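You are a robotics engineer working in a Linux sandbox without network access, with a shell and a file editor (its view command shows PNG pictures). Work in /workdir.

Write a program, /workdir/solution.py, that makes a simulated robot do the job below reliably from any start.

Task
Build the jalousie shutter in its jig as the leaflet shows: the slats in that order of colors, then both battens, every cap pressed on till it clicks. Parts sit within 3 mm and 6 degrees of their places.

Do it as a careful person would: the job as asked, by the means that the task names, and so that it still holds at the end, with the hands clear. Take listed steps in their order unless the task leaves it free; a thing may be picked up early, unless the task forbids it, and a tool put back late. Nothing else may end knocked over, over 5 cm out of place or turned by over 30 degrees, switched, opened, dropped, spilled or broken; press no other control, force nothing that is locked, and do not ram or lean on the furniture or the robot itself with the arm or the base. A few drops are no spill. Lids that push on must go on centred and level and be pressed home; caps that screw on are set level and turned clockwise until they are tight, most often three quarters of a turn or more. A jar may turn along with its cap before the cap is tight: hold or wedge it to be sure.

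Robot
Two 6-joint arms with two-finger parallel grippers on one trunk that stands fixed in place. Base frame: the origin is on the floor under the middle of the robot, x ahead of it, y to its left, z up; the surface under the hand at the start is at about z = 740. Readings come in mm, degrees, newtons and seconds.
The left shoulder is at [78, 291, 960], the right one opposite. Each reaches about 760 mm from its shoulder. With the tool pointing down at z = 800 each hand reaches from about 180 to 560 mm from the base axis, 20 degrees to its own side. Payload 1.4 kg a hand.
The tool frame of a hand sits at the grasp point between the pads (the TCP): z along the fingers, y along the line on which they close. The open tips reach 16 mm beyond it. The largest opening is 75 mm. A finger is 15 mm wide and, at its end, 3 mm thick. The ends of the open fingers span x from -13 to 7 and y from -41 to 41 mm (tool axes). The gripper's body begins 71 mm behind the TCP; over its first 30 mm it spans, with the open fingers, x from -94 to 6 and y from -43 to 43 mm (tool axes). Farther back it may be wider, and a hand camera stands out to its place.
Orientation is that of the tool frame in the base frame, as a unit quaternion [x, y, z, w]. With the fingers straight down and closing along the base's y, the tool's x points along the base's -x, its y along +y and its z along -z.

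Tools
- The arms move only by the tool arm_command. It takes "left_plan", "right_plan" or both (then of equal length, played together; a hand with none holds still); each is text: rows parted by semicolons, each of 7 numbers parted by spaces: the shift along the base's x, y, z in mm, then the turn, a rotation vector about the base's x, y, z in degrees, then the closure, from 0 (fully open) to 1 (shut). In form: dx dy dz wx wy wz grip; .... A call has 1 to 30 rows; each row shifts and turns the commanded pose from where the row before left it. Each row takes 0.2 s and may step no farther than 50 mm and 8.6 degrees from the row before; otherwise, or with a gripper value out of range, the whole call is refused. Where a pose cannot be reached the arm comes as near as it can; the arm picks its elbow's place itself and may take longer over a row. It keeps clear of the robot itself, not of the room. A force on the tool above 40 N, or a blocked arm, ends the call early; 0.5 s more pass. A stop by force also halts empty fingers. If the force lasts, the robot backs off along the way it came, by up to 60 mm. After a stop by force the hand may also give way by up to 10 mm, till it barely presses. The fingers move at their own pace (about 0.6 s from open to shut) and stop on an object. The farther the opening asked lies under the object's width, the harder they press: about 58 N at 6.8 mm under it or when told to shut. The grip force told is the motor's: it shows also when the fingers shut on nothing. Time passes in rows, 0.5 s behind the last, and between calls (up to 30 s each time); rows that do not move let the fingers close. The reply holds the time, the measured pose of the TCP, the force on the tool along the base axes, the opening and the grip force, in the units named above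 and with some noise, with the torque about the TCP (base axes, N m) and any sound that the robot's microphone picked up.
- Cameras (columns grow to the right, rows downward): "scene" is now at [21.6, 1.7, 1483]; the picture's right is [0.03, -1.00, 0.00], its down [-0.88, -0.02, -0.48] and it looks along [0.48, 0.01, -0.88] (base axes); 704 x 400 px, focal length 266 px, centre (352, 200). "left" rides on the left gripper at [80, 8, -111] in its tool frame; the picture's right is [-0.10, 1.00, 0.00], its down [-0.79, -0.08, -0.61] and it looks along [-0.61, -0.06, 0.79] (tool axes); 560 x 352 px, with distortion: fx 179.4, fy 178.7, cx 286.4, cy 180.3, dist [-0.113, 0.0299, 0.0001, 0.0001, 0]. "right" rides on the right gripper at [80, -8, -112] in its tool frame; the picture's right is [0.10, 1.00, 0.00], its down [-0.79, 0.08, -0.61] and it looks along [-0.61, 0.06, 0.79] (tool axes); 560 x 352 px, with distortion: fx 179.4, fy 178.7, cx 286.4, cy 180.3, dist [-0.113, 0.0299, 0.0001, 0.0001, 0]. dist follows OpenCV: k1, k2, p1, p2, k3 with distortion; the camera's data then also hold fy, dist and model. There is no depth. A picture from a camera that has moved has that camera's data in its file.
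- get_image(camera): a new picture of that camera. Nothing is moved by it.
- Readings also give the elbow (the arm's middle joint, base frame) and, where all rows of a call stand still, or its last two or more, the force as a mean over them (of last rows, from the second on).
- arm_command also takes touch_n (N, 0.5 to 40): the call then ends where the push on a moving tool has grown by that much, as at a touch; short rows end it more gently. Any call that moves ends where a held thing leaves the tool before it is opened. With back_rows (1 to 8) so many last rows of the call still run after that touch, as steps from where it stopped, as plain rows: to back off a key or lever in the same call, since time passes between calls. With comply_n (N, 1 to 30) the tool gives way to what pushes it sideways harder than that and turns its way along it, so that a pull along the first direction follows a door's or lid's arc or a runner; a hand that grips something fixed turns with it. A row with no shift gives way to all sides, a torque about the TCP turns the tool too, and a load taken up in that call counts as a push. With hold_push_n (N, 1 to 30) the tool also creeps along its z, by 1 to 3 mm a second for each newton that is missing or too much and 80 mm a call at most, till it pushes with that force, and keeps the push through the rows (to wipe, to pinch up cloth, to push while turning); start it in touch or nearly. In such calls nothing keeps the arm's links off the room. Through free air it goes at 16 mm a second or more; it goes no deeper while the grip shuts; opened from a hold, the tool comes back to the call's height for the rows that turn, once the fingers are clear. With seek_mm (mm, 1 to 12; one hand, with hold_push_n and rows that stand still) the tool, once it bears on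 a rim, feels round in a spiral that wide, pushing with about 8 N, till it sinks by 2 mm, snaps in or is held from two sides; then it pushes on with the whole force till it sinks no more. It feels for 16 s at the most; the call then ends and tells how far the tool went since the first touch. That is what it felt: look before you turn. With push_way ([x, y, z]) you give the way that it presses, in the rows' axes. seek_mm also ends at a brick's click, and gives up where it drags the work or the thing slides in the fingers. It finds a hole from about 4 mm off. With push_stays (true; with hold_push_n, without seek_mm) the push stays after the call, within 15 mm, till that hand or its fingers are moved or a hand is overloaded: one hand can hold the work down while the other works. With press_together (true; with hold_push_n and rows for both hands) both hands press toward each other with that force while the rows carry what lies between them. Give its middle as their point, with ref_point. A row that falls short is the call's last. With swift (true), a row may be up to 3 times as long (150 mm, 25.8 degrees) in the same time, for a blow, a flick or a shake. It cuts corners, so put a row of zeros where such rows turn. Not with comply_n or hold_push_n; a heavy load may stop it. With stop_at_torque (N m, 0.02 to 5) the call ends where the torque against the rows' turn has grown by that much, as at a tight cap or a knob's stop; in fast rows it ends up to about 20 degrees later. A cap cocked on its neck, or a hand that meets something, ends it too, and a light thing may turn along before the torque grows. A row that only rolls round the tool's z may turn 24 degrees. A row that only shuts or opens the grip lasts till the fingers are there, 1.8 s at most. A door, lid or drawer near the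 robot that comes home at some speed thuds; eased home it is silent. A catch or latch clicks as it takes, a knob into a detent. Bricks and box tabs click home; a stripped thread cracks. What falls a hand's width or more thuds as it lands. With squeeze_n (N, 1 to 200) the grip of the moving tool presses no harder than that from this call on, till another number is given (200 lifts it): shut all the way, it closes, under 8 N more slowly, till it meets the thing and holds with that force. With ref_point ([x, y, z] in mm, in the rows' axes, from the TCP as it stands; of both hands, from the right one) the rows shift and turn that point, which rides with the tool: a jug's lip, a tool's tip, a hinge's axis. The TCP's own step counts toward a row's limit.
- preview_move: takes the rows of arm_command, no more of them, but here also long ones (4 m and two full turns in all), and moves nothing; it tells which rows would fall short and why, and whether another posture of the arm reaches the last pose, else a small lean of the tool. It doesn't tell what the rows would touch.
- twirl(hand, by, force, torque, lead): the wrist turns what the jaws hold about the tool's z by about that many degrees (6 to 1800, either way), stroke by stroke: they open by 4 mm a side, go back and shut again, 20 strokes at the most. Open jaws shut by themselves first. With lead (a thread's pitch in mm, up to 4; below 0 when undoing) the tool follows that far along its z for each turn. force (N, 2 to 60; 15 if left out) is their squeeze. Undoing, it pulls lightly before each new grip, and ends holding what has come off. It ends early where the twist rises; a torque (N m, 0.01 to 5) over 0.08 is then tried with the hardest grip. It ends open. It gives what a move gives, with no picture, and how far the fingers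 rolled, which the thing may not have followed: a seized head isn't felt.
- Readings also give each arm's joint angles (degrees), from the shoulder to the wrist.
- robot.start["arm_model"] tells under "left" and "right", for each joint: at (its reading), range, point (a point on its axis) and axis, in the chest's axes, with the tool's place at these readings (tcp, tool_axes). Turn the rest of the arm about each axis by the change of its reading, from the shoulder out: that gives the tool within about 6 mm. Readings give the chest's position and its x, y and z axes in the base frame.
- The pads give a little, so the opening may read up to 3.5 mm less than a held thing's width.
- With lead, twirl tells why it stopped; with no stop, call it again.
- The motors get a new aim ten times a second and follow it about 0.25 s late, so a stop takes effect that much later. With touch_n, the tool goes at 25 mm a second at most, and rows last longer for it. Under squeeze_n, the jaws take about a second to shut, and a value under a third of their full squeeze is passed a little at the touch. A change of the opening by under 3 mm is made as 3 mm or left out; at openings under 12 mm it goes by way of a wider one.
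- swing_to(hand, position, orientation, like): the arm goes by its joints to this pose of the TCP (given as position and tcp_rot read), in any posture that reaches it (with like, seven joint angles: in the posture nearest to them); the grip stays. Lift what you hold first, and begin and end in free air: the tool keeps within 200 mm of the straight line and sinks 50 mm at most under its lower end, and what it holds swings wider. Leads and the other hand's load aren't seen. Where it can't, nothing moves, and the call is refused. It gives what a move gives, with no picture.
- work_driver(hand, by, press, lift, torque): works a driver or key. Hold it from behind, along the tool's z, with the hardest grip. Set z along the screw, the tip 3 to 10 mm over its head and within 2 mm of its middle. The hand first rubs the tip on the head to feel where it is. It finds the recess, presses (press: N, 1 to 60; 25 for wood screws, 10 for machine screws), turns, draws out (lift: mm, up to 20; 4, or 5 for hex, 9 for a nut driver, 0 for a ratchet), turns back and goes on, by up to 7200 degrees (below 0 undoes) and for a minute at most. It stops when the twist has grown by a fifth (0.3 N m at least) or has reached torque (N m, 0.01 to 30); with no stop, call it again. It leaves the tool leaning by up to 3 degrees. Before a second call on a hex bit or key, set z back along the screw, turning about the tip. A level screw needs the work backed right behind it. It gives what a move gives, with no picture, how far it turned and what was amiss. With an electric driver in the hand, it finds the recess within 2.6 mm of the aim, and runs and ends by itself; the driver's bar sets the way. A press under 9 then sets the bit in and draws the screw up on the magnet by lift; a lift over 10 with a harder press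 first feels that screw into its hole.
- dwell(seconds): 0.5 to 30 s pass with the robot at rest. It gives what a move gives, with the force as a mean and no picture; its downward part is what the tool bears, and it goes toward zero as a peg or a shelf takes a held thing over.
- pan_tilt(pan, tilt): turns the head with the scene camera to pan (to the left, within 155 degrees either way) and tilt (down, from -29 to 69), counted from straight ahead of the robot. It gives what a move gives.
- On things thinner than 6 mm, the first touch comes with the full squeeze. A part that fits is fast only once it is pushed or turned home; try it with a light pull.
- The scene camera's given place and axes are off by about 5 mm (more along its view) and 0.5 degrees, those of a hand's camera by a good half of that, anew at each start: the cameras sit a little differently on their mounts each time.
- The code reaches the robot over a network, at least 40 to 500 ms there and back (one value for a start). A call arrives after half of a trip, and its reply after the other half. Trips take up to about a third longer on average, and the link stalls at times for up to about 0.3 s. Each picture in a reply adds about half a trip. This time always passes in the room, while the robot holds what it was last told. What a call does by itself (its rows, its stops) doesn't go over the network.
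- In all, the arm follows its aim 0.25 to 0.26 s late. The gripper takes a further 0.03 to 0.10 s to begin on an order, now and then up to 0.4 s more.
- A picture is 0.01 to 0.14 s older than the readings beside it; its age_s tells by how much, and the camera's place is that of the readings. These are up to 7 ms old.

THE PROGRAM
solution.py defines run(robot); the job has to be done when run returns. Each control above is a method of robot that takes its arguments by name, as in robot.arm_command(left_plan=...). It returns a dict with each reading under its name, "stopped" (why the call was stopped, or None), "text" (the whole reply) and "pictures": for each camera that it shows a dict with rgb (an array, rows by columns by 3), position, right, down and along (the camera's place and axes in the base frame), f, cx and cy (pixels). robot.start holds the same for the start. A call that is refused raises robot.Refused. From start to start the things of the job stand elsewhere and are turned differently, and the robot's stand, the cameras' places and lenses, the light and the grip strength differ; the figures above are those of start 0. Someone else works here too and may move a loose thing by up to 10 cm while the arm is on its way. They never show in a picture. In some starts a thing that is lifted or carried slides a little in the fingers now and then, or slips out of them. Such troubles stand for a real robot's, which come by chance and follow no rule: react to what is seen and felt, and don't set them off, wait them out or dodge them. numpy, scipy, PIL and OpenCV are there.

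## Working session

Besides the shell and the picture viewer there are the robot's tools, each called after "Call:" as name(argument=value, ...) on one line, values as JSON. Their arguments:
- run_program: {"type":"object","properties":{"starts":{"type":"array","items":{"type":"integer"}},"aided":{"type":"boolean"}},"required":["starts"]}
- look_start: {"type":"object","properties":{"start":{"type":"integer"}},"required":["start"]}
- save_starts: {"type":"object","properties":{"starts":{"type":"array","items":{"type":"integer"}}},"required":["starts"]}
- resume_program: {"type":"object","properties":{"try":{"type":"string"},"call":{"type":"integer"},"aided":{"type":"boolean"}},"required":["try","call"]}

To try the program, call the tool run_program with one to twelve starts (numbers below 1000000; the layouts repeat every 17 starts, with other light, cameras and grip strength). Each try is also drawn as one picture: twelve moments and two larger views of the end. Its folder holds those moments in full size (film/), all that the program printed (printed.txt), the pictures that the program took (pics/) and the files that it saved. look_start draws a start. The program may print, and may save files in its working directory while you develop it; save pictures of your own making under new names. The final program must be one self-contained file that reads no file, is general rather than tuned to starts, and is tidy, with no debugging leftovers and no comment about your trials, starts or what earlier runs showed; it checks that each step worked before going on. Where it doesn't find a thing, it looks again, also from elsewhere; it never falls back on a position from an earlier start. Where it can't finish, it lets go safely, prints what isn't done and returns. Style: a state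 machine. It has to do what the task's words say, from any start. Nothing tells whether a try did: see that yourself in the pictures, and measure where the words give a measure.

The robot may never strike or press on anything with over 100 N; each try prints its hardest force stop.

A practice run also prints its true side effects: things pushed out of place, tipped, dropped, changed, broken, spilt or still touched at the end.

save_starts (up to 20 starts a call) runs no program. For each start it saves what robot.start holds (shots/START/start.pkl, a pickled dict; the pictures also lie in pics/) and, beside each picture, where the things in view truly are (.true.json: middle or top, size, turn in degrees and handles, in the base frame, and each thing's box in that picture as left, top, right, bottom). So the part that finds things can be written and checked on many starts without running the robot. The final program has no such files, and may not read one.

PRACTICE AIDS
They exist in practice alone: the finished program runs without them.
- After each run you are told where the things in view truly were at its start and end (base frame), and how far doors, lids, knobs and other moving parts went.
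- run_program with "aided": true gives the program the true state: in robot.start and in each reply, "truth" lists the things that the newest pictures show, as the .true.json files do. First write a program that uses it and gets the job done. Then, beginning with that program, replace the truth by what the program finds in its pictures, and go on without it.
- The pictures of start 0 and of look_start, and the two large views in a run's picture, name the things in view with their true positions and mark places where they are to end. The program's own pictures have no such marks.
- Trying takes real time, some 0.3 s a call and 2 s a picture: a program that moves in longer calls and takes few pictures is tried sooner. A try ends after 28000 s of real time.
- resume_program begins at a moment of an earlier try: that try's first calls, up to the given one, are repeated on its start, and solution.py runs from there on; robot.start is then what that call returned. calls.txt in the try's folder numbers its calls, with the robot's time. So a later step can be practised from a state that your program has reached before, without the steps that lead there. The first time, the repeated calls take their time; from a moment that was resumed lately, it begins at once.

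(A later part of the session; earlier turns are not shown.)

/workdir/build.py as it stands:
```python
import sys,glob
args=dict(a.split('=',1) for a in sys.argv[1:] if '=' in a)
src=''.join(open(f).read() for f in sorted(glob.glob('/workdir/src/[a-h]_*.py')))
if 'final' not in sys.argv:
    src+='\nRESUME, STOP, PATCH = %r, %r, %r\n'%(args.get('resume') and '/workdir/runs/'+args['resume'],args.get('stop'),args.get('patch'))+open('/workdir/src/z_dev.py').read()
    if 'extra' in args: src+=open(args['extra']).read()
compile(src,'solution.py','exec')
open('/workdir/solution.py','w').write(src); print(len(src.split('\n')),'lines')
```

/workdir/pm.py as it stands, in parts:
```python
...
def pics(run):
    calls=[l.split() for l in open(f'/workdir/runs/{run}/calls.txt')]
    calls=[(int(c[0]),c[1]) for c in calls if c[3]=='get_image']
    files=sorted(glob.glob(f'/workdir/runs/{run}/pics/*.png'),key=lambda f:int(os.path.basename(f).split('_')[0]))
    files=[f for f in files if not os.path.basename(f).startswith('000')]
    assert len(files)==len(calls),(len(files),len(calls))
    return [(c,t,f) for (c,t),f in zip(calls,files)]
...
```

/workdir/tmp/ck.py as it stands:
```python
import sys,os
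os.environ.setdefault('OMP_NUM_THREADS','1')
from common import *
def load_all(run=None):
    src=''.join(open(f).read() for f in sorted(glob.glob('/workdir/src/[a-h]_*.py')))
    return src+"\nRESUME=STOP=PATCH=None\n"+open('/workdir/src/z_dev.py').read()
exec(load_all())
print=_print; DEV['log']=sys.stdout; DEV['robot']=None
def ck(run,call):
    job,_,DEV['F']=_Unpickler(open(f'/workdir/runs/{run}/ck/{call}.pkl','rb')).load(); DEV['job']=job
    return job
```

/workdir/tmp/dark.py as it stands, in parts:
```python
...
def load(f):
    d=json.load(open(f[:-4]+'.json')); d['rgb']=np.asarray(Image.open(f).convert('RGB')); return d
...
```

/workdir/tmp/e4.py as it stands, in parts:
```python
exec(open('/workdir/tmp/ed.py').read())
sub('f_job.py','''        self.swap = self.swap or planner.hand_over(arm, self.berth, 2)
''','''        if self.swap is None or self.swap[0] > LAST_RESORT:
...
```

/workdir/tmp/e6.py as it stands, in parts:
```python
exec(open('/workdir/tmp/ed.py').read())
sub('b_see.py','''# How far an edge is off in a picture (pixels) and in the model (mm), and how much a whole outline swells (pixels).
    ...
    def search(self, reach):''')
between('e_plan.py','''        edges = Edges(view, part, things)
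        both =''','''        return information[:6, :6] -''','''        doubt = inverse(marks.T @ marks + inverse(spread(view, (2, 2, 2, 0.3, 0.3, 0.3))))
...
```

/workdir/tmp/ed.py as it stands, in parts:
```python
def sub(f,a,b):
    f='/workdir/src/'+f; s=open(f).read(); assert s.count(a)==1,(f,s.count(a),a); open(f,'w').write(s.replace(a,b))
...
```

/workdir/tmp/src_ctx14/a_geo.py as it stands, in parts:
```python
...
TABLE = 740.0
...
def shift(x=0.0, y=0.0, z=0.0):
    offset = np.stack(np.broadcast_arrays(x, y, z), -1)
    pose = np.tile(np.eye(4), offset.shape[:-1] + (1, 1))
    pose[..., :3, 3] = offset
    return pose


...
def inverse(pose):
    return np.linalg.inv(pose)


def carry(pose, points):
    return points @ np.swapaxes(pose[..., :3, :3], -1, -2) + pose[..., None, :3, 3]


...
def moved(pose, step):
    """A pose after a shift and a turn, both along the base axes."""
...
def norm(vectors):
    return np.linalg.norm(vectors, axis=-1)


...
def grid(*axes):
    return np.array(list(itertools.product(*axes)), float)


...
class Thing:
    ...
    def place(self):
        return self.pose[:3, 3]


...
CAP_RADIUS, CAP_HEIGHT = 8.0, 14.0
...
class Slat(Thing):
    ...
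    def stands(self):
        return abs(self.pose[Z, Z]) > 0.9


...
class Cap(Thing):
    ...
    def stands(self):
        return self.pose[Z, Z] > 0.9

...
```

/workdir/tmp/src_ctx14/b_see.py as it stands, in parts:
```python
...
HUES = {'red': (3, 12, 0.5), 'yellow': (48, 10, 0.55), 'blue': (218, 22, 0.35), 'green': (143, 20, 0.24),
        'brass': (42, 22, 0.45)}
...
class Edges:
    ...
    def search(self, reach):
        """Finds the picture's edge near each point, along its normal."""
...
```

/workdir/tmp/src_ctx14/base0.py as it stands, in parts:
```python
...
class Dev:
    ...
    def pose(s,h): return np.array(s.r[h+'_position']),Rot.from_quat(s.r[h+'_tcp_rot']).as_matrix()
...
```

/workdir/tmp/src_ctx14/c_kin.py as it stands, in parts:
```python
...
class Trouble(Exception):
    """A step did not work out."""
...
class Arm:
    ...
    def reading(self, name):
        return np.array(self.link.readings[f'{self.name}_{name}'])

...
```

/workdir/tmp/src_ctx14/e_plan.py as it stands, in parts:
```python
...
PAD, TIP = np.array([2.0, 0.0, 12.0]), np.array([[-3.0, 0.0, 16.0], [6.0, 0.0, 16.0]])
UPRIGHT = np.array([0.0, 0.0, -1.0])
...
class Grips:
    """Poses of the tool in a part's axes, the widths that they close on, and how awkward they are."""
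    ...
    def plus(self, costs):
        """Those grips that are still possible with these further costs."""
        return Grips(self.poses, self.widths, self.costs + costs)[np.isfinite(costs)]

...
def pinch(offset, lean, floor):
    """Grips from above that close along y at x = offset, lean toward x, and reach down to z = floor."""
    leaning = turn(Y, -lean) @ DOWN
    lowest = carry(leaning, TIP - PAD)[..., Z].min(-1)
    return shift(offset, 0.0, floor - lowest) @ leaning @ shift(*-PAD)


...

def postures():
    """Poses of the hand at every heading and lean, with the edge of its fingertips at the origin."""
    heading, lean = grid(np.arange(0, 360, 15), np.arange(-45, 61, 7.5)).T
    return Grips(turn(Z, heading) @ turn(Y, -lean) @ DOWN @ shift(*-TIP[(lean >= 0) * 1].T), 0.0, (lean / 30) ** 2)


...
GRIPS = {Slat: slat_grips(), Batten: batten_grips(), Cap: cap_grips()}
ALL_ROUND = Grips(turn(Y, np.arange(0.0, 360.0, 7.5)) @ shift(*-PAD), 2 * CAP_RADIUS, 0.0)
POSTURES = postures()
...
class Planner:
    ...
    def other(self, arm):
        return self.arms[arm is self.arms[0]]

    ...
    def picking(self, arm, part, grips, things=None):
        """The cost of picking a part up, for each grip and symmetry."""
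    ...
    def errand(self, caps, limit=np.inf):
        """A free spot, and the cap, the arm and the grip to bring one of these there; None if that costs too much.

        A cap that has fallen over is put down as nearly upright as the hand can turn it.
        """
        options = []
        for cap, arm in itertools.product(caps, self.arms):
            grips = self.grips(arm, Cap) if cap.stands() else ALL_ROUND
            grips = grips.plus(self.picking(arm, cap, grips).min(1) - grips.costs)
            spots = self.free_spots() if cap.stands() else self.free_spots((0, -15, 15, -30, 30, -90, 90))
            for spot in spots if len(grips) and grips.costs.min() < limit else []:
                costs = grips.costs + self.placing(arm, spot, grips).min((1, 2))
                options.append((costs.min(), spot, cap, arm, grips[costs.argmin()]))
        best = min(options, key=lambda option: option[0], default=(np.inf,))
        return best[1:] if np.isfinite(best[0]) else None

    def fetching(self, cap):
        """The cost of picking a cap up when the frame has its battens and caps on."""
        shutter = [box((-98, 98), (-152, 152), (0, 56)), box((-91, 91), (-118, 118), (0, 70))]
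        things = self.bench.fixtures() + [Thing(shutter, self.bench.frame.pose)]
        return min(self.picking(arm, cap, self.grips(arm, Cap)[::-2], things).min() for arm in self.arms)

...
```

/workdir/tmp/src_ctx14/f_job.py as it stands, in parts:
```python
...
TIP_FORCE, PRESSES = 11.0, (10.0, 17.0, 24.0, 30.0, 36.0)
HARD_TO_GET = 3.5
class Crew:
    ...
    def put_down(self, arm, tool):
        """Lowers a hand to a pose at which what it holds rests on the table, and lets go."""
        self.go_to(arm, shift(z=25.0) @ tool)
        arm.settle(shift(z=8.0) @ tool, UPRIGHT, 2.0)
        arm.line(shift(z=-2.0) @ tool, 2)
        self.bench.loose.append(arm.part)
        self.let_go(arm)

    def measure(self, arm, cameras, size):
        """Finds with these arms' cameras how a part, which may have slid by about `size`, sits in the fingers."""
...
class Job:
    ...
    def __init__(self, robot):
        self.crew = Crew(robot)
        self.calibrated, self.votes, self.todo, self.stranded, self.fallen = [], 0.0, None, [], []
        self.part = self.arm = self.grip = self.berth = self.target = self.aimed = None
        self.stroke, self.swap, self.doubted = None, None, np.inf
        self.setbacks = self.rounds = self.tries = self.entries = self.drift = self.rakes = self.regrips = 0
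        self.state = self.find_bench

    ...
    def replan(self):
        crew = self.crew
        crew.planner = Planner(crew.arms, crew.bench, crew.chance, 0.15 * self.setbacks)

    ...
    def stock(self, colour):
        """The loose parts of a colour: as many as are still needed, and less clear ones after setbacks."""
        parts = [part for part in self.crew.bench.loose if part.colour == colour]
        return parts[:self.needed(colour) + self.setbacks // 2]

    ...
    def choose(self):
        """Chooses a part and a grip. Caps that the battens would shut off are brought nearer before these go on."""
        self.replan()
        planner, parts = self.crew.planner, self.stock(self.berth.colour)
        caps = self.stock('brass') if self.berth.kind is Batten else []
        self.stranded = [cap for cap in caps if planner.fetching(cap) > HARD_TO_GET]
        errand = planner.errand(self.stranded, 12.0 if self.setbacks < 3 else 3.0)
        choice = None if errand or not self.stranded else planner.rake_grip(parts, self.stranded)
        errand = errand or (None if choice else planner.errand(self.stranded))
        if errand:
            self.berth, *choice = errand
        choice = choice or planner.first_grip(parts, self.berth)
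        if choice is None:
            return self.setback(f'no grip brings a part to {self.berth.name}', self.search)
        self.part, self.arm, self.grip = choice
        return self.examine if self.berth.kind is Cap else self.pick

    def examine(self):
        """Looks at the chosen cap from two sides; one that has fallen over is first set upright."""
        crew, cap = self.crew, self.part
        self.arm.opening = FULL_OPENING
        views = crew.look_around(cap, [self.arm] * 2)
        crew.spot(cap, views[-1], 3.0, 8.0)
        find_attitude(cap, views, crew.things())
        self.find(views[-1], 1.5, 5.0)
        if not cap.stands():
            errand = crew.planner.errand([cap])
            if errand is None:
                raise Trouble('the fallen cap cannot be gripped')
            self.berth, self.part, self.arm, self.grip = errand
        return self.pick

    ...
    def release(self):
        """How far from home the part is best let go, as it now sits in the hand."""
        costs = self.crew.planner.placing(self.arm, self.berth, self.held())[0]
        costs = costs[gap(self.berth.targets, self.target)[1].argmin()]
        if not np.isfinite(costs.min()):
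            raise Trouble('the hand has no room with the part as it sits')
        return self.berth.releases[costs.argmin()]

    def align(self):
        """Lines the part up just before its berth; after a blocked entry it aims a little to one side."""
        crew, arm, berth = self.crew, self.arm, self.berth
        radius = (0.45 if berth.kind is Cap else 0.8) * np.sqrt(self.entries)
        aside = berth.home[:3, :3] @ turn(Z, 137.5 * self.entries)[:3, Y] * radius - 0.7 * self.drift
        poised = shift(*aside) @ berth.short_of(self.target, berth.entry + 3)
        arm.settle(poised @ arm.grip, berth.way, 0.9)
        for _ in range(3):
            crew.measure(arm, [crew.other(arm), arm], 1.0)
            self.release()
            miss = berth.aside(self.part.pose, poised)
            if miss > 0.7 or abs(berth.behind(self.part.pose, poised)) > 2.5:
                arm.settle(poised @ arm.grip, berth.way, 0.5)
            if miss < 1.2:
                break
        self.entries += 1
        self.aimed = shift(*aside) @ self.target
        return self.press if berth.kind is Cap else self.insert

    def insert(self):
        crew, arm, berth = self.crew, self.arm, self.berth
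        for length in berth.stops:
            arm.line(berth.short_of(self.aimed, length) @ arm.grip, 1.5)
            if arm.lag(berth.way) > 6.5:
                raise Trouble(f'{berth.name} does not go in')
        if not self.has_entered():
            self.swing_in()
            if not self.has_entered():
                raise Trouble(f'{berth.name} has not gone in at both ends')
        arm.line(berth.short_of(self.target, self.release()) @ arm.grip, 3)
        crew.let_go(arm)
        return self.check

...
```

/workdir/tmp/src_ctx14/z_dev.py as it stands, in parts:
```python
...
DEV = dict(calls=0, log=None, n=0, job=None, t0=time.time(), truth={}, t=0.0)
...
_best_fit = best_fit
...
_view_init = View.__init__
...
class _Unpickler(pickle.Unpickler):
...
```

View /workdir/tmp/z.png

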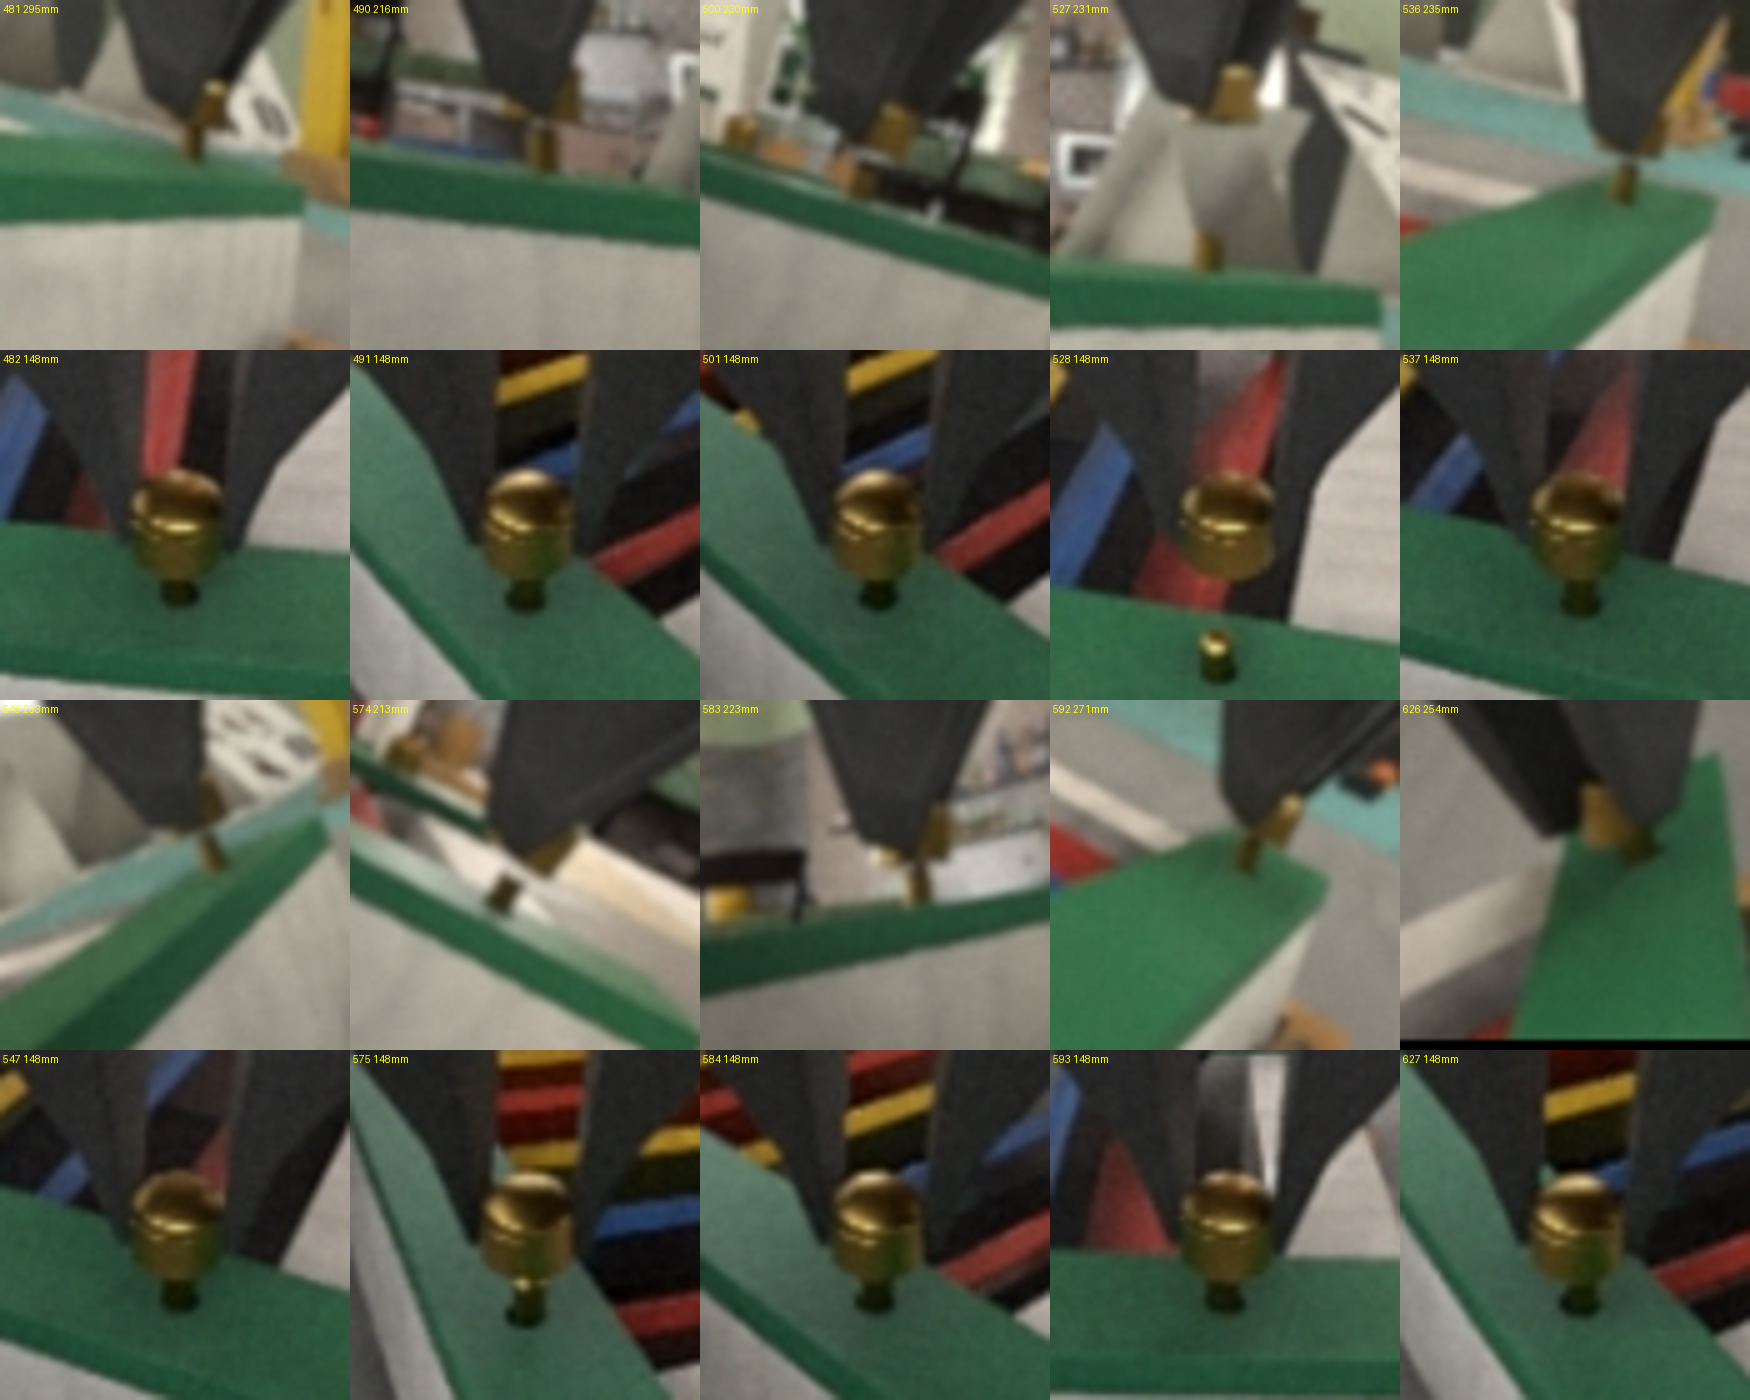

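```bash
cd /workdir; cat tmp/regress.py; cat tmp/common.py; ls -d runs/*/ov | tr '\n' ' '; grep -c "not seen in the hand" runs/04[0-3]*/printed.txt | grep -v ":0"
```

```text
import sys,random,collections
sys.path.insert(0,'/workdir'); sys.path.insert(0,'/workdir/tmp')
exec(open('/workdir/tmp/ck.py').read())
from pm import pics
from PIL import Image
import final_v2
new,old=balanced,final_v2.white_balanced
random.seed(int(sys.argv[1])); res=collections.defaultdict(list); t0=time.time()
files=sorted(glob.glob('/workdir/runs/033_*/ov/f*.pkl')); random.shuffle(files); P={}
for f in files:
    if time.time()-t0>420: break
    run=f.split('/')[3]
    if run not in P: P[run]={c:g for c,t,g in pics(run)}
    mover,start,pairs,things,cov,_=_Unpickler(open(f,'rb')).load()
    views=list(dict.fromkeys(v for v,_ in pairs))
    if cov is None or not all(getattr(v,'source',None) for v in views): continue
    kind=type(pairs[0][1]).__name__
    if kind=='Frame' and random.random()<0.6: continue
    raw=[np.asarray(Image.open(P[run][v.source[0]]).convert('RGB')) for v in views]; out=[]
    for fn,k in ((old,1),(new,1),(old,.55),(new,.55)):
        balanced=fn
        for v,r in zip(views,raw): _view_init(v,v.lens,v.pose,v.robot_parts,(r*k).round().astype(np.uint8))
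        mover.pose=start; fit=_best_fit(mover,pairs,things,cov,0.8,3); out.append((fit.share,fit.pose,fit.count))
    if out[0][2]>=8: res[kind].append([o[0] for o in out]+[norm(o[1][:3,3]-out[0][1][:3,3]) for o in out[1:]])
for k,v in res.items():
    v=np.array(v); print(k,len(v),'share old/new/old dark/new dark',v[:,:4].mean(0),'below .55',(v[:,:4]<.55).sum(0),'shift p50',np.median(v[:,4:],0),'p95',np.percentile(v[:,4:],95,axis=0))
import pickle,sys,glob,time
def load_src(*fs):
    return ''.join(open(f'/workdir/src/{f}.py').read() for f in fs)
def survey_log(s):
    return pickle.load(open(glob.glob(f'/workdir/runs/00[78]_start{s}/log.pkl')[0],'rb'))

import numpy as np, cv2
np.set_printoptions(suppress=True,linewidth=200,precision=2)
def overlay(view,edge_list,k=2,rot=True,text=''):
    im=cv2.resize(np.clip(view.rgb,0,255).astype(np.uint8)[...,::-1],None,fx=k,fy=k,interpolation=cv2.INTER_CUBIC)
    im=np.ascontiguousarray(im)
    for e in edge_list:
        for p,n,o,t in zip(e.pixels,e.normals,e.offsets,e.trust):
            good=t>0.25 and abs(o)<0.8
            c=tuple(int(round(v*16)) for v in (p+.5)*k-.5)
            cv2.circle(im,c,int(16*(1+k/4)),(0,255,0) if good else (255,0,255),-1,cv2.LINE_AA,4)
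    if rot: im=np.ascontiguousarray(im[::-1,::-1])
    cv2.putText(im,text,(4,14),0,.5,(0,255,255),1)
    return im
def tile(ims,cols,out='/workdir/tmp/z.png'):
    h=max(i.shape[0] for i in ims); w=max(i.shape[1] for i in ims)
    W=np.zeros((h*((len(ims)+cols-1)//cols),w*cols,3),np.uint8)
    for i,im in enumerate(ims): W[i//cols*h:i//cols*h+im.shape[0],i%cols*w:i%cols*w+im.shape[1]]=im
    cv2.imwrite(out,W)
runs/009_start0/ov runs/010_start0/ov runs/011_start0/ov runs/014_start0/ov runs/015_start2/ov runs/015_start5/ov runs/015_start7/ov runs/015_start9/ov runs/016_start1/ov runs/016_start12/ov runs/016_start2/ov runs/016_start3/ov runs/016_start4/ov runs/016_start6/ov runs/016_start7/ov runs/016_start9/ov runs/017_start12/ov runs/018_start12/ov runs/019_start1/ov runs/019_start2/ov runs/019_start3/ov runs/019_start4/ov runs/019_start5/ov runs/019_start6/ov runs/019_start7/ov runs/019_start9/ov runs/020_start6/ov runs/021_start0/ov runs/021_start10/ov runs/021_start11/ov runs/021_start13/ov runs/021_start14/ov runs/021_start15/ov runs/021_start16/ov runs/021_start8/ov runs/023_start10/ov runs/026_start10/ov runs/027_start102/ov runs/027_start103/ov runs/027_start104/ov runs/027_start105/ov runs/027_start106/ov runs/027_start107/ov runs/027_start108/ov runs/027_start109/ov runs/028_start106/ov runs/029_start110/ov runs/029_start117/ov runs/029_start118/ov runs/029_start122/ov runs/029_start123/ov runs/029_start124/ov runs/029_start126/ov runs/029_start128/ov runs/030_start134/ov runs/030_start135/ov runs/030_start139/ov runs/030_start140/ov runs/030_start141/ov runs/030_start142/ov runs/030_start143/ov runs/030_start145/ov runs/032_start201/ov runs/033_start212/ov runs/033_start213/ov runs/033_start214/ov runs/033_start215/ov runs/033_start216/ov runs/033_start217/ov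 runs/033_start218/ov runs/033_start219/ov runs/033_start220/ov runs/033_start224/ov runs/033_start225/ov runs/033_start228/ov runs/035_start213/ov runs/037_start213/ov runs/038_start213/ov runs/039_start213/ov runs/044_start278/ov runs/044_start281/ov runs/040_start230/printed.txt:4
runs/040_start236/printed.txt:4
runs/041_start245/printed.txt:1
runs/041_start262/printed.txt:3
runs/042_start263/printed.txt:1
runs/042_start264/printed.txt:2
runs/042_start266/printed.txt:1
runs/042_start272/printed.txt:1
runs/043_start276/printed.txt:1
runs/043_start278/printed.txt:11
runs/043_start279/printed.txt:1
runs/043_start289/printed.txt:1
```

```bash
cd /workdir && cat > tmp/t88.py <<'E'
import sys,random,collections,re
sys.path.insert(0,'/workdir'); sys.path.insert(0,'/workdir/tmp')
exec(open('/workdir/tmp/ck.py').read())
from pm import pics
from PIL import Image
part=int(sys.argv[1]); t0=time.time(); res=collections.defaultdict(list)
runs=sorted(glob.glob('/workdir/runs/044_*')+glob.glob('/workdir/runs/033_*')+glob.glob('/workdir/runs/030_*'),reverse=True)[part::2]
VAR=[(42,22,.45),(50,30,.45),(57,37,.45),(64,44,.45)]
for d in runs:
    run=os.path.basename(d); P={c:g for c,t,g in pics(run)}; state=''; last=-9
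    for line in open(d+'/dev.txt'):
        m=re.search(r'STATE (\w+)',line)
        if m: state=m[1]
        m=re.search(r' f(\d+) Cap n=',line)
        if not m or time.time()-t0>400: continue
        n=int(m[1]); again=n==last+1; last=n
        if again: continue
        mover,start,pairs,things,cov,truth=_Unpickler(open(d+'/ov/f%03d.pkl'%n,'rb')).load()
        views=list(dict.fromkeys(v for v,_ in pairs))
        if cov is None or not all(getattr(v,'source',None) for v in views): continue
        for v in views: _view_init(v,v.lens,v.pose,v.robot_parts,np.asarray(Image.open(P[v.source[0]]).convert('RGB')))
        frame=[t for t in things if isinstance(t,Frame)][0]
        F=_Unpickler(open(sorted(glob.glob(d+'/ck/*.pkl'),key=lambda f:int(os.path.basename(f)[:-4]))[-1],'rb')).load()[2] if 'F_' + run not in DEV else DEV['F_'+run]
        DEV['F_'+run]=F
        c=[np.array(t['centre'])-F for t in truth or [] if t['name'].endswith('cap')] if F is not None else []
        row=[]
        for var in VAR:
            HUES['brass']=var
            for v in views: v.shades={}
            mover.pose=start; fit=_best_fit(mover,pairs,things,cov,0.8,4)
            rel=carry(inverse(frame.pose),fit.pose[None,:3,3])[0]
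            err=rel-min(c,key=lambda p:norm(p-rel)) if c else np.full(3,np.nan)
            row.append(np.r_[fit.share,fit.count,err if norm(err)<8 else np.full(3,np.nan)])
        res[state].append(row)
pickle.dump(dict(res),open(f'/workdir/tmp/o{part+1}.pkl','wb'))
E
cd tmp && (python3 t88.py 0 & python3 t88.py 1; wait); python3 - <<'E'
import pickle,numpy as np
np.set_printoptions(suppress=True,precision=2,linewidth=200)
a,b=[pickle.load(open(f'/workdir/tmp/o{i}.pkl','rb')) for i in (1,2)]
for k in a:
    v=np.array(a[k]+b.get(k,[]))
    e=v[:,:,2:]; e=e-np.nanmedian(e,0)
    print(k,len(v),'share',v[:,:,0].mean(0),'p10',np.percentile(v[:,:,0],10,axis=0),'below',(v[:,:,0]<.55).sum(0),'\n   xy rms',np.sqrt(np.nanmean((e[:,:,:2]**2).sum(2),0)),'z rms',np.sqrt(np.nanmean(e[:,:,2]**2,0)),'z med',np.nanmedian(v[:,:,4],0))
E
```

```text
Traceback (most recent call last):
  File "/workdir/tmp/t88.py", line 23, in <module>
    F=_Unpickler(open(sorted(glob.glob(d+'/ck/*.pkl'),key=lambda f:int(os.path.basename(f)[:-4]))[-1],'rb')).load()[2] if 'F_' + run not in DEV else DEV['F_'+run]
      ~~~~~~~~~~~~~~~~~~~~~~~~~~~~~~~~~~~~~~~~~~~~~~~~~~~~~~~~~~~~~~~~~~~~~~~~~~~~~~~~~~~~~~~~~~~~~~~~~~~~~~~~~~~^^
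EOFError: Ran out of input
Traceback (most recent call last):
  File "/workdir/tmp/t88.py", line 23, in <module>
    F=_Unpickler(open(sorted(glob.glob(d+'/ck/*.pkl'),key=lambda f:int(os.path.basename(f)[:-4]))[-1],'rb')).load()[2] if 'F_' + run not in DEV else DEV['F_'+run]
      ~~~~~~~~~~~~~~~~~~~~~~~~~~~~~~~~~~~~~~~~~~~~~~~~~~~~~~~~~~~~~~~~~~~~~~~~~~~~~~~~~~~~~~~~~~~~~~~~~~~~~~~~~~~^^
EOFError: Ran out of input
Traceback (most recent call last):
  File "<stdin>", line 5, in <module>
TypeError: list indices must be integers or slices, not tuple
```

```bash
cd /workdir && ls -lS runs/044_start278/ck | tail -5; df -h /workdir | tail -1; python3 - <<'E'
s=open('/workdir/tmp/t88.py').read()
a=s.index("        F=_Unpickler"); b=s.index("        c=[np.array")
s=s[:a]+"        F=np.r_[CENTRES[int(run.split('start')[1])%17],TABLE]\n"+s[b:]
s=s.replace("VAR=[","CENTRES={**dict.fromkeys((0,2,8,10,13,14),(545,80)),1:(545,180),11:(545,180),3:(595,130),4:(595,130),5:(595,30),15:(595,30),16:(595,30),6:(545,-20),7:(595,-70),9:(645,-20),12:(545,30)}\nVAR=[")
s=s.replace("        mover,start,pairs","        if not os.path.exists(d+'/ov/f%03d.pkl'%n) or not os.path.getsize(d+'/ov/f%03d.pkl'%n): continue\n        mover,start,pairs")
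open('/workdir/tmp/t88.py','w').write(s)
E
cat > tmp/t89.py <<'E'
import pickle,numpy as np
np.set_printoptions(suppress=True,precision=2,linewidth=200)
a,b=[pickle.load(open(f'/workdir/tmp/o{i}.pkl','rb')) for i in (1,2)]
for k in a:
    v=np.array(a[k]+b.get(k,[]))
    e=v[:,:,2:]; e=e-np.nanmedian(e,0)
    print(k,len(v),'share',v[:,:,0].mean(0),'p10',np.percentile(v[:,:,0],10,axis=0),'below',(v[:,:,0]<.55).sum(0),'\n   xy rms',np.sqrt(np.nanmean((e[:,:,:2]**2).sum(2),0)),'z rms',np.sqrt(np.nanmean(e[:,:,2]**2,0)),'z med',np.nanmedian(v[:,:,4],0))
E
cd tmp && (python3 t88.py 0 & python3 t88.py 1; wait); python3 t89.py
```

```text
-rw-r--r-- 1 agent agent  154816 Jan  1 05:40 693.pkl
-rw-r--r-- 1 agent agent  154814 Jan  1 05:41 728.pkl
-rw-r--r-- 1 agent agent  154814 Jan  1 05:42 763.pkl
-rw-r--r-- 1 agent agent  138662 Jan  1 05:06 44.pkl
-rw-r--r-- 1 agent agent  138609 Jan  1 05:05 6.pkl
/dev/vda        252G   18G   64G  22% /
pick 170 share [0.85 0.85 0.85 0.85] p10 [0. 0. 0. 0.] below [22 22 22 22] 
   xy rms [1.28 1.28 1.28 1.28] z rms [0.42 0.42 0.42 0.42] z med [0. 0. 0. 0.]
examine 216 share [0.96 0.96 0.96 0.96] p10 [0.92 0.92 0.92 0.92] below [1 1 1 1] 
   xy rms [1.43 1.43 1.43 1.43] z rms [0.31 0.31 0.31 0.31] z med [0.06 0.06 0.06 0.06]
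present 109 share [0.84 0.84 0.84 0.84] p10 [0.7  0.69 0.69 0.68] below [3 4 2 2] 
   xy rms [0.8  0.81 0.81 0.81] z rms [0.58 0.58 0.58 0.58] z med [0.67 0.66 0.67 0.67]
align 219 share [0.77 0.78 0.78 0.77] p10 [0.56 0.58 0.6  0.6 ] below [22 18 17 17] 
   xy rms [0.9  0.89 0.89 0.89] z rms [0.53 0.52 0.51 0.51] z med [0.36 0.37 0.37 0.37]
press 1 share [0.46 0.58 0.58 0.69] p10 [0.46 0.58 0.58 0.69] below [1 0 0 0] 
   xy rms [nan nan nan nan] z rms [nan nan nan nan] z med [nan nan nan nan]/workdir/tmp/t89.py:6: RuntimeWarning: All-NaN slice encountered
  e=v[:,:,2:]; e=e-np.nanmedian(e,0)
/workdir/tmp/t89.py:7: RuntimeWarning: Mean of empty slice
  print(k,len(v),'share',v[:,:,0].mean(0),'p10',np.percentile(v[:,:,0],10,axis=0),'below',(v[:,:,0]<.55).sum(0),'\n   xy rms',np.sqrt(np.nanmean((e[:,:,:2]**2).sum(2),0)),'z rms',np.sqrt(np.nanmean(e[:,:,2]**2,0)),'z med',np.nanmedian(v[:,:,4],0))
/workdir/tmp/t89.py:7: RuntimeWarning: All-NaN slice encountered
  print(k,len(v),'share',v[:,:,0].mean(0),'p10',np.percentile(v[:,:,0],10,axis=0),'below',(v[:,:,0]<.55).sum(0),'\n   xy rms',np.sqrt(np.nanmean((e[:,:,:2]**2).sum(2),0)),'z rms',np.sqrt(np.nanmean(e[:,:,2]**2,0)),'z med',np.nanmedian(v[:,:,4],0))
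```

```bash
cd /workdir && python3 - <<'E'
exec(open('/workdir/tmp/ed.py').read())
print(open('/workdir/tmp/ed.py').read())
sub('e_plan','''def postures():''','''def errand_grips():
    """For a cap that is only moved. A hand that leans far bites with one corner, so it reaches deep and beyond."""
    lean, floor = grid(np.r_[42.5:61:1.25], (1.5, 2.5, 4.0, 6.0)).T
    return SURE_GRIPS + Grips(pinch(2.0, lean, floor - CAP_HEIGHT / 2), 2 * CAP_RADIUS, (floor / 2.6) ** 3)


def postures():''')
sub('e_plan','''ALL_ROUND = Grips(''','''SURE_GRIPS = Grips(pinch(0.0, np.arange(-40, 41, 10), 4.0 - CAP_HEIGHT / 2), 2 * CAP_RADIUS, 0.0)
ERRAND_GRIPS = errand_grips()
ALL_ROUND = Grips(''')
sub('e_plan','''            grips = self.grips(arm, Cap) if cap.stands() else ALL_ROUND
            grips = grips.plus(self.picking(arm, cap, grips).min(1) - grips.costs)
''','''            grips = ERRAND_GRIPS if cap.stands() else ALL_ROUND
            grips = grips.plus(self.picking(arm, cap, grips).min(1))
''')
sub('e_plan','''    def fetching(self, cap):
        """The cost of picking a cap up when the frame has its battens and caps on."""''','''    def fetching(self, cap, grips=GRIPS[Cap][::-2]):
        """The cost of picking a cap up by one of these grips when the frame has its battens and caps on."""''')
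sub('e_plan','''self.picking(arm, cap, self.grips(arm, Cap)[::-2], things).min() for arm in self.arms)''','''self.picking(arm, cap, grips, things).min() for arm in self.arms)''')
sub('f_job','''        """Chooses a part and a grip. Caps that the battens would shut off are brought nearer before these go on."""
        self.replan()
        planner, parts = self.crew.planner, self.stock(self.berth.colour)
        caps = self.stock('brass') if self.berth.kind is Batten else []
        self.stranded = [cap for cap in caps if planner.fetching(cap) > HARD_TO_GET]
        errand = planner.errand(self.stranded, 12.0 if self.setbacks < 3 else 3.0)
''','''        """Chooses a part and a grip. Caps that are hard to get are brought nearer, if possible before the battens."""
        self.replan()
        planner, parts = self.crew.planner, self.stock(self.berth.colour)
        caps = [] if self.berth.kind is Slat else self.stock('brass')
        remote = [cap for cap in caps if planner.fetching(cap, SURE_GRIPS) > HARD_TO_GET]
        self.stranded = [cap for cap in remote if self.berth.kind is Batten and planner.fetching(cap) > HARD_TO_GET]
        errand = planner.errand(remote, 12.0 if self.setbacks < 3 else 3.0)
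''')
sub('f_job','''        if not cap.stands():
            errand = crew.planner.errand([cap])
            if errand is None:
                raise Trouble('the fallen cap cannot be gripped')
''','''        if not cap.stands() or self.berth is not self.todo[0]:
            errand = crew.planner.errand([cap])
            if errand is None:
                raise Trouble('the cap cannot be gripped as it lies')
''')
sub('f_job','''        arm.line(shift(z=-2.0) @ tool, 2)
        self.bench.loose.append(arm.part)''','''        for height in (1.0, -0.5, -2.0):
            arm.line(shift(z=height) @ tool, 2)
            if arm.reading('force') @ UPRIGHT < -TIP_FORCE:
                break
        self.bench.loose.append(arm.part)''')
sub('f_job','''            crew.measure(arm, [crew.other(arm), arm], 1.0)
            self.release()
''','''            self.measure_again()
            self.release()
''')
sub('f_job','''    def insert(self):''','''    def measure_again(self):
        """Close over a batten a cap mirrors its green; if it keeps eluding the cameras, its last measure has to do."""
        try:
            self.crew.measure(self.arm, [self.crew.other(self.arm), self.arm], 1.0)
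        except Trouble:
            if self.berth.kind is not Cap or self.tries < 2:
                raise

    def insert(self):''')
E
cat > tmp/t90.py <<'E'
exec(open('/workdir/tmp/ck.py').read())
def show(run,call):
    job=ck(run,call); job.berth=job.todo[0]; t0=time.time(); nxt=job.choose(); pl=job.crew.planner
    P=job.grip.poses[0]
    print(run,call,job.todo[0].name,'->',job.berth.name,job.arm.name,type(job.part).__name__,job.part.place().round(),'cost',job.grip.costs,'lean %.1f'%np.degrees(np.arctan2(P[0,2],-P[2,2])),'tip',carry(P,TIP)[1].round(1),'stranded',len(job.stranded),[(round(pl.fetching(c,SURE_GRIPS),1),round(pl.fetching(c),1)) for c in job.stock('brass')],'%.0fs'%(time.time()-t0),flush=True)
import re
part=int(sys.argv[1])
for d in sorted(glob.glob('/workdir/runs/044_*')+glob.glob('/workdir/runs/033_*')+glob.glob('/workdir/runs/030_*'),reverse=True)[part::2]:
    calls=[int(m[1]) for m in re.finditer(r'\[(\d+) \S+\] STATE choose the far batten',open(d+'/dev.txt').read())]
    try: show(os.path.basename(d),calls[0])
    except Exception as e: print(d,'ERR',repr(e)[:100])
E
cd tmp && (timeout 500 python3 t90.py 0 > a1.txt 2>&1 & timeout 500 python3 t90.py 1 > a2.txt 2>&1; wait); cat a1.txt a2.txt | cut -c1-250
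```

```text
def sub(f,a,b):
    f='/workdir/src/'+f; s=open(f).read(); assert s.count(a)==1,(f,s.count(a),a); open(f,'w').write(s.replace(a,b))
def between(f,a,b,new):
    f='/workdir/src/'+f; s=open(f).read(); assert s.count(a)==1,(f,s.count(a),a); i=s.index(a); j=s.index(b,i+1) if b else len(s); open(f,'w').write(s[:i]+new+s[j:])

/workdir/runs/044_start281 ERR NameError("name 'SURE_GRIPS' is not defined")
/workdir/runs/033_start228 ERR NameError("name 'SURE_GRIPS' is not defined")
/workdir/runs/033_start224 ERR NameError("name 'SURE_GRIPS' is not defined")
/workdir/runs/033_start219 ERR NameError("name 'SURE_GRIPS' is not defined")
/workdir/runs/033_start217 ERR NameError("name 'SURE_GRIPS' is not defined")
/workdir/runs/033_start215 ERR NameError("name 'SURE_GRIPS' is not defined")
/workdir/runs/033_start213 ERR NameError("name 'SURE_GRIPS' is not defined")
/workdir/runs/030_start145 ERR NameError("name 'SURE_GRIPS' is not defined")
/workdir/runs/030_start142 ERR NameError("name 'SURE_GRIPS' is not defined")
/workdir/runs/030_start140 ERR NameError("name 'SURE_GRIPS' is not defined")
/workdir/runs/030_start135 ERR NameError("name 'SURE_GRIPS' is not defined")
/workdir/runs/044_start278 ERR NameError("name 'SURE_GRIPS' is not defined")
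/workdir/runs/033_start225 ERR NameError("name 'SURE_GRIPS' is not defined")
/workdir/runs/033_start220 ERR NameError("name 'SURE_GRIPS' is not defined")
/workdir/runs/033_start218 ERR NameError("name 'SURE_GRIPS' is not defined")
/workdir/runs/033_start216 ERR NameError("name 'SURE_GRIPS' is not defined")
/workdir/runs/033_start214 ERR NameError("name 'SURE_GRIPS' is not defined")
/workdir/runs/033_start212 ERR NameError("name 'SURE_GRIPS' is not defined")
/workdir/runs/030_start143 ERR NameError("name 'SURE_GRIPS' is not defined")
/workdir/runs/030_start141 ERR NameError("name 'SURE_GRIPS' is not defined")
/workdir/runs/030_start139 ERR NameError("name 'SURE_GRIPS' is not defined")
/workdir/runs/030_start134 ERR NameError("name 'SURE_GRIPS' is not defined")Traceback (most recent call last):
  File "<stdin>", line 3, in <module>
  File "<string>", line 2, in sub
FileNotFoundError: [Errno 2] No such file or directory: '/workdir/src/e_plan'
```

```bash
cd /workdir && python3 - <<'E'
exec(open('/workdir/tmp/ed.py').read())
sub('e_plan.py','''def postures():''','''def errand_grips():
    """For a cap that is only moved. A hand that leans far bites with one corner, so it reaches deep and beyond."""
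    lean, floor = grid(np.r_[42.5:61:1.25], (1.5, 2.5, 4.0, 6.0)).T
    return SURE_GRIPS + Grips(pinch(2.0, lean, floor - CAP_HEIGHT / 2), 2 * CAP_RADIUS, (floor / 2.6) ** 3)


def postures():''')
sub('e_plan.py','''ALL_ROUND = Grips(''','''SURE_GRIPS = Grips(pinch(0.0, np.arange(-40, 41, 10), 4.0 - CAP_HEIGHT / 2), 2 * CAP_RADIUS, 0.0)
ERRAND_GRIPS = errand_grips()
ALL_ROUND = Grips(''')
sub('e_plan.py','''            grips = self.grips(arm, Cap) if cap.stands() else ALL_ROUND
            grips = grips.plus(self.picking(arm, cap, grips).min(1) - grips.costs)
''','''            grips = ERRAND_GRIPS if cap.stands() else ALL_ROUND
            grips = grips.plus(self.picking(arm, cap, grips).min(1))
''')
sub('e_plan.py','''    def fetching(self, cap):
        """The cost of picking a cap up when the frame has its battens and caps on."""''','''    def fetching(self, cap, grips=GRIPS[Cap][::-2]):
        """The cost of picking a cap up by one of these grips when the frame has its battens and caps on."""''')
sub('e_plan.py','''self.picking(arm, cap, self.grips(arm, Cap)[::-2], things).min() for arm in self.arms)''','''self.picking(arm, cap, grips, things).min() for arm in self.arms)''')
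sub('f_job.py','''        """Chooses a part and a grip. Caps that the battens would shut off are brought nearer before these go on."""
        self.replan()
        planner, parts = self.crew.planner, self.stock(self.berth.colour)
        caps = self.stock('brass') if self.berth.kind is Batten else []
        self.stranded = [cap for cap in caps if planner.fetching(cap) > HARD_TO_GET]
        errand = planner.errand(self.stranded, 12.0 if self.setbacks < 3 else 3.0)
''','''        """Chooses a part and a grip. Caps that are hard to get are brought nearer, if possible before the battens."""
        self.replan()
        planner, parts = self.crew.planner, self.stock(self.berth.colour)
        caps = [] if self.berth.kind is Slat else self.stock('brass')
        remote = [cap for cap in caps if planner.fetching(cap, SURE_GRIPS) > HARD_TO_GET]
        self.stranded = [cap for cap in remote if self.berth.kind is Batten and planner.fetching(cap) > HARD_TO_GET]
        errand = planner.errand(remote, 12.0 if self.setbacks < 3 else 3.0)
''')
sub('f_job.py','''        if not cap.stands():
            errand = crew.planner.errand([cap])
            if errand is None:
                raise Trouble('the fallen cap cannot be gripped')
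''','''        if not cap.stands() or self.berth is not self.todo[0]:
            errand = crew.planner.errand([cap])
            if errand is None:
                raise Trouble('the cap cannot be gripped as it lies')
''')
sub('f_job.py','''        arm.line(shift(z=-2.0) @ tool, 2)
        self.bench.loose.append(arm.part)''','''        for height in (1.0, -0.5, -2.0):
            arm.line(shift(z=height) @ tool, 2)
            if arm.reading('force') @ UPRIGHT < -TIP_FORCE:
                break
        self.bench.loose.append(arm.part)''')
sub('f_job.py','''            crew.measure(arm, [crew.other(arm), arm], 1.0)
            self.release()
''','''            self.measure_again()
            self.release()
''')
sub('f_job.py','''    def insert(self):''','''    def measure_again(self):
        """Close over a batten a cap mirrors its green; if it keeps eluding the cameras, its last measure has to do."""
        try:
            self.crew.measure(self.arm, [self.crew.other(self.arm), self.arm], 1.0)
        except Trouble:
            if self.berth.kind is not Cap or self.tries < 2:
                raise

    def insert(self):''')
E
cd tmp && (timeout 500 python3 t90.py 0 > a1.txt 2>&1 & timeout 500 python3 t90.py 1 > a2.txt 2>&1; wait); cat a1.txt a2.txt | cut -c1-250 | sed 's/np.float64//g'
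```

```text
044_start281 352 the far batten -> the table right Cap [ 753. -381.  747.] cost [1.82] lean 51.3 tip [ 2.6  0.  -5.5] stranded 0 [((0.7), (0.7)), ((0.6), (0.6)), ((0.6), (0.6)), ((
033_start228 335 the far batten -> the far batten right Batten [ 596. -303.  744.] cost [4.39] lean 48.0 tip [-119.7    0.    -3.5] stranded 1 [((0.6), (0.6)), ((0.8), (0.7)), ((0.9), (0.9))
033_start224 242 the far batten -> the far batten right Batten [ 527. -148.  744.] cost [1.76] lean 48.0 tip [-39.7   0.   -3.5] stranded 2 [((inf), (inf)), ((0.6), (0.6)), ((inf), (inf)), (
033_start219 254 the far batten -> the far batten right Batten [ 637. -250.  744.] cost [15.68] lean 40.0 tip [-60.5   0.   -3.5] stranded 0 [((0.7), (0.7)), ((0.7), (0.7)), ((0.7), (0.7)), 
033_start217 256 the far batten -> the far batten right Batten [ 570. -193.  744.] cost [9.53] lean 24.0 tip [-42.    0.   -3.5] stranded 0 [((0.6), (0.6)), ((0.7), (0.7)), ((0.7), (0.7)), (
033_start215 234 the far batten -> the far batten right Batten [ 499. -318.  744.] cost [10.39] lean 0.0 tip [-4.   0.  -3.5] stranded 0 [((0.6), (0.6)), ((0.7), (0.7)), ((0.7), (0.7)), (np.
033_start213 325 the far batten -> the table right Cap [ 748. -382.  747.] cost [1.93] lean 52.5 tip [ 2.7  0.  -5.5] stranded 0 [((0.7), (0.7)), ((inf), (1.5)), ((0.6), (0.6)), ((
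030_start145 309 the far batten -> the table right Cap [ 751. -380.  747.] cost [1.85] lean 52.5 tip [ 2.7  0.  -5.5] stranded 0 [((0.7), (0.7)), ((inf), (1.4)), ((0.6), (0.6)), ((
030_start142 263 the far batten -> the table right Cap [ 718. -114.  747.] cost [6.68] lean 50.0 tip [ 2.5  0.  -4.5] stranded 1 [((0.7), (0.7)), ((0.6), (0.6)), ((0.7), (0.7)), ((
030_start140 269 the far batten -> the table right Cap [ 743. -137.  747.] cost [3.87] lean 53.8 tip [ 2.9  0.  -5.5] stranded 0 [((0.6), (0.6)), ((0.6), (0.6)), ((inf), (2.3)), ((
030_start135 275 the far batten -> the far batten right Batten [ 553. -280.  744.] cost [12.57] lean 16.0 tip [-2.7  0.  -3.5] stranded 0 [((0.6), (0.6)), ((0.6), (0.6)), ((0.7), (0.7)), (np
044_start278 284 the far batten -> the table right Cap [ 722. -123.  747.] cost [6.43] lean 50.0 tip [ 2.5  0.  -4.5] stranded 1 [((inf), (inf)), ((0.6), (0.6)), ((0.7), (0.7)), ((
033_start225 241 the far batten -> the table right Cap [ 745. -133.  747.] cost [5.84] lean 55.0 tip [ 3.   0.  -4.5] stranded 0 [((0.6), (0.6)), ((0.7), (0.7)), ((0.8), (0.8)), ((
033_start220 300 the far batten -> the far batten right Batten [ 550. -286.  744.] cost [12.98] lean 24.0 tip [-42.    0.   -3.5] stranded 0 [((0.6), (0.6)), ((0.6), (0.6)), ((0.7), (0.7)), 
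033_start218 285 the far batten -> the far batten right Batten [ 584. -146.  744.] cost [9.21] lean 32.0 tip [-41.3   0.   -3.5] stranded 0 [((0.9), (0.9)), ((0.6), (0.6)), ((0.7), (0.7)), (
033_start216 269 the far batten -> the far batten right Batten [ 595. -236.  744.] cost [9.61] lean 32.0 tip [-21.3   0.   -3.5] stranded 0 [((0.8), (0.8)), ((0.7), (0.7)), ((0.7), (0.7)), (
033_start214 257 the far batten -> the far batten right Batten [ 677. -218.  744.] cost [9.2] lean 40.0 tip [-40.5   0.   -3.5] stranded 0 [((0.6), (0.6)), ((0.6), (0.6)), ((0.7), (0.7)), (n
033_start212 278 the far batten -> the far batten right Batten [ 679. -308.  744.] cost [9.32] lean 40.0 tip [-40.5   0.   -3.5] stranded 0 [((0.7), (0.7)), ((0.8), (0.8)), ((0.7), (0.7)), (
030_start143 303 the far batten -> the far batten right Batten [ 596. -327.  744.] cost [2.13] lean 48.0 tip [-59.7   0.   -3.5] stranded 1 [((inf), (inf)), ((0.8), (0.7)), ((0.9), (0.9)), (
030_start141 274 the far batten -> the far batten left Batten [ 553. -176.  744.] cost [14.11] lean 40.0 tip [-100.5    0.    -3.5] stranded 0 [((0.6), (0.6)), ((0.6), (0.6)), ((0.7), (0.7))
030_start139 238 the far batten -> the far batten right Batten [ 534. -163.  744.] cost [1.51] lean 48.0 tip [-19.7   0.   -3.5] stranded 2 [((inf), (inf)), ((inf), (inf)), ((0.6), (0.6)), (
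030_start134 268 the far batten -> the far batten right Batten [ 636. -242.  744.] cost [16.23] lean 32.0 tip [-81.3   0.   -3.5] stranded 0 [((0.7), (0.7)), ((0.7), (0.7)), ((0.7), (0.7)), 
```

```bash
cd /workdir/tmp && cat a1.txt a2.txt | sed 's/np.float64//g; s/[()]//g' | awk '{print $1,$2,$(NF-8),$(NF-7),$(NF-6),$(NF-5),$(NF-4),$(NF-3),$(NF-2),$(NF-1),$NF}'
cd /workdir && python3 build.py resume=044_start278/ck/284.pkl "stop=name=='choose' and DEV['calls']>290 and self.berth.kind is Batten" "patch=job.berth=job.todo[0]; job.state=job.choose"
```

```text
044_start281 352 [0.7, 0.7, 0.6, 0.6, 0.6, 0.6, inf, 1.3] 1s
033_start228 335 [0.6, 0.6, 0.8, 0.7, 0.9, 0.9, inf, inf] 4s
033_start224 242 [inf, inf, 0.6, 0.6, inf, inf, 0.7, 0.7] 12s
033_start219 254 [0.7, 0.7, 0.7, 0.7, 0.7, 0.7, 0.7, 0.7] 4s
033_start217 256 [0.6, 0.6, 0.7, 0.7, 0.7, 0.7, 0.8, 0.8] 4s
033_start215 234 [0.6, 0.6, 0.7, 0.7, 0.7, 0.7, 0.7, 0.7] 4s
033_start213 325 [0.7, 0.7, inf, 1.5, 0.6, 0.6, 0.6, 0.6] 1s
030_start145 309 [0.7, 0.7, inf, 1.4, 0.6, 0.6, 0.6, 0.6] 1s
030_start142 263 [0.7, 0.7, 0.6, 0.6, 0.7, 0.7, inf, inf] 1s
030_start140 269 [0.6, 0.6, 0.6, 0.6, inf, 2.3, 0.8, 0.8] 1s
030_start135 275 [0.6, 0.6, 0.6, 0.6, 0.7, 0.7, 0.7, 0.7] 3s
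044_start278 284 [inf, inf, 0.6, 0.6, 0.7, 0.7, 0.7, 0.7] 2s
033_start225 241 [0.6, 0.6, 0.7, 0.7, 0.8, 0.8, inf, 3.1] 1s
033_start220 300 [0.6, 0.6, 0.6, 0.6, 0.7, 0.7, 0.7, 0.7] 3s
033_start218 285 [0.9, 0.9, 0.6, 0.6, 0.7, 0.7, 0.9, 0.8] 4s
033_start216 269 [0.8, 0.8, 0.7, 0.7, 0.7, 0.7, 0.7, 0.7] 3s
033_start214 257 [0.6, 0.6, 0.6, 0.6, 0.7, 0.7, 0.8, 0.8] 4s
033_start212 278 [0.7, 0.7, 0.8, 0.8, 0.7, 0.7, 0.7, 0.7] 4s
030_start143 303 [inf, inf, 0.8, 0.7, 0.9, 0.9, 0.6, 0.6] 4s
030_start141 274 [0.6, 0.6, 0.6, 0.6, 0.7, 0.7, 0.8, 0.7] 2s
030_start139 238 [inf, inf, inf, inf, 0.6, 0.6, 0.7, 0.7] 12s
030_start134 268 [0.7, 0.7, 0.7, 0.7, 0.7, 0.7, 0.7, 0.7] 3s
2634 lines
```

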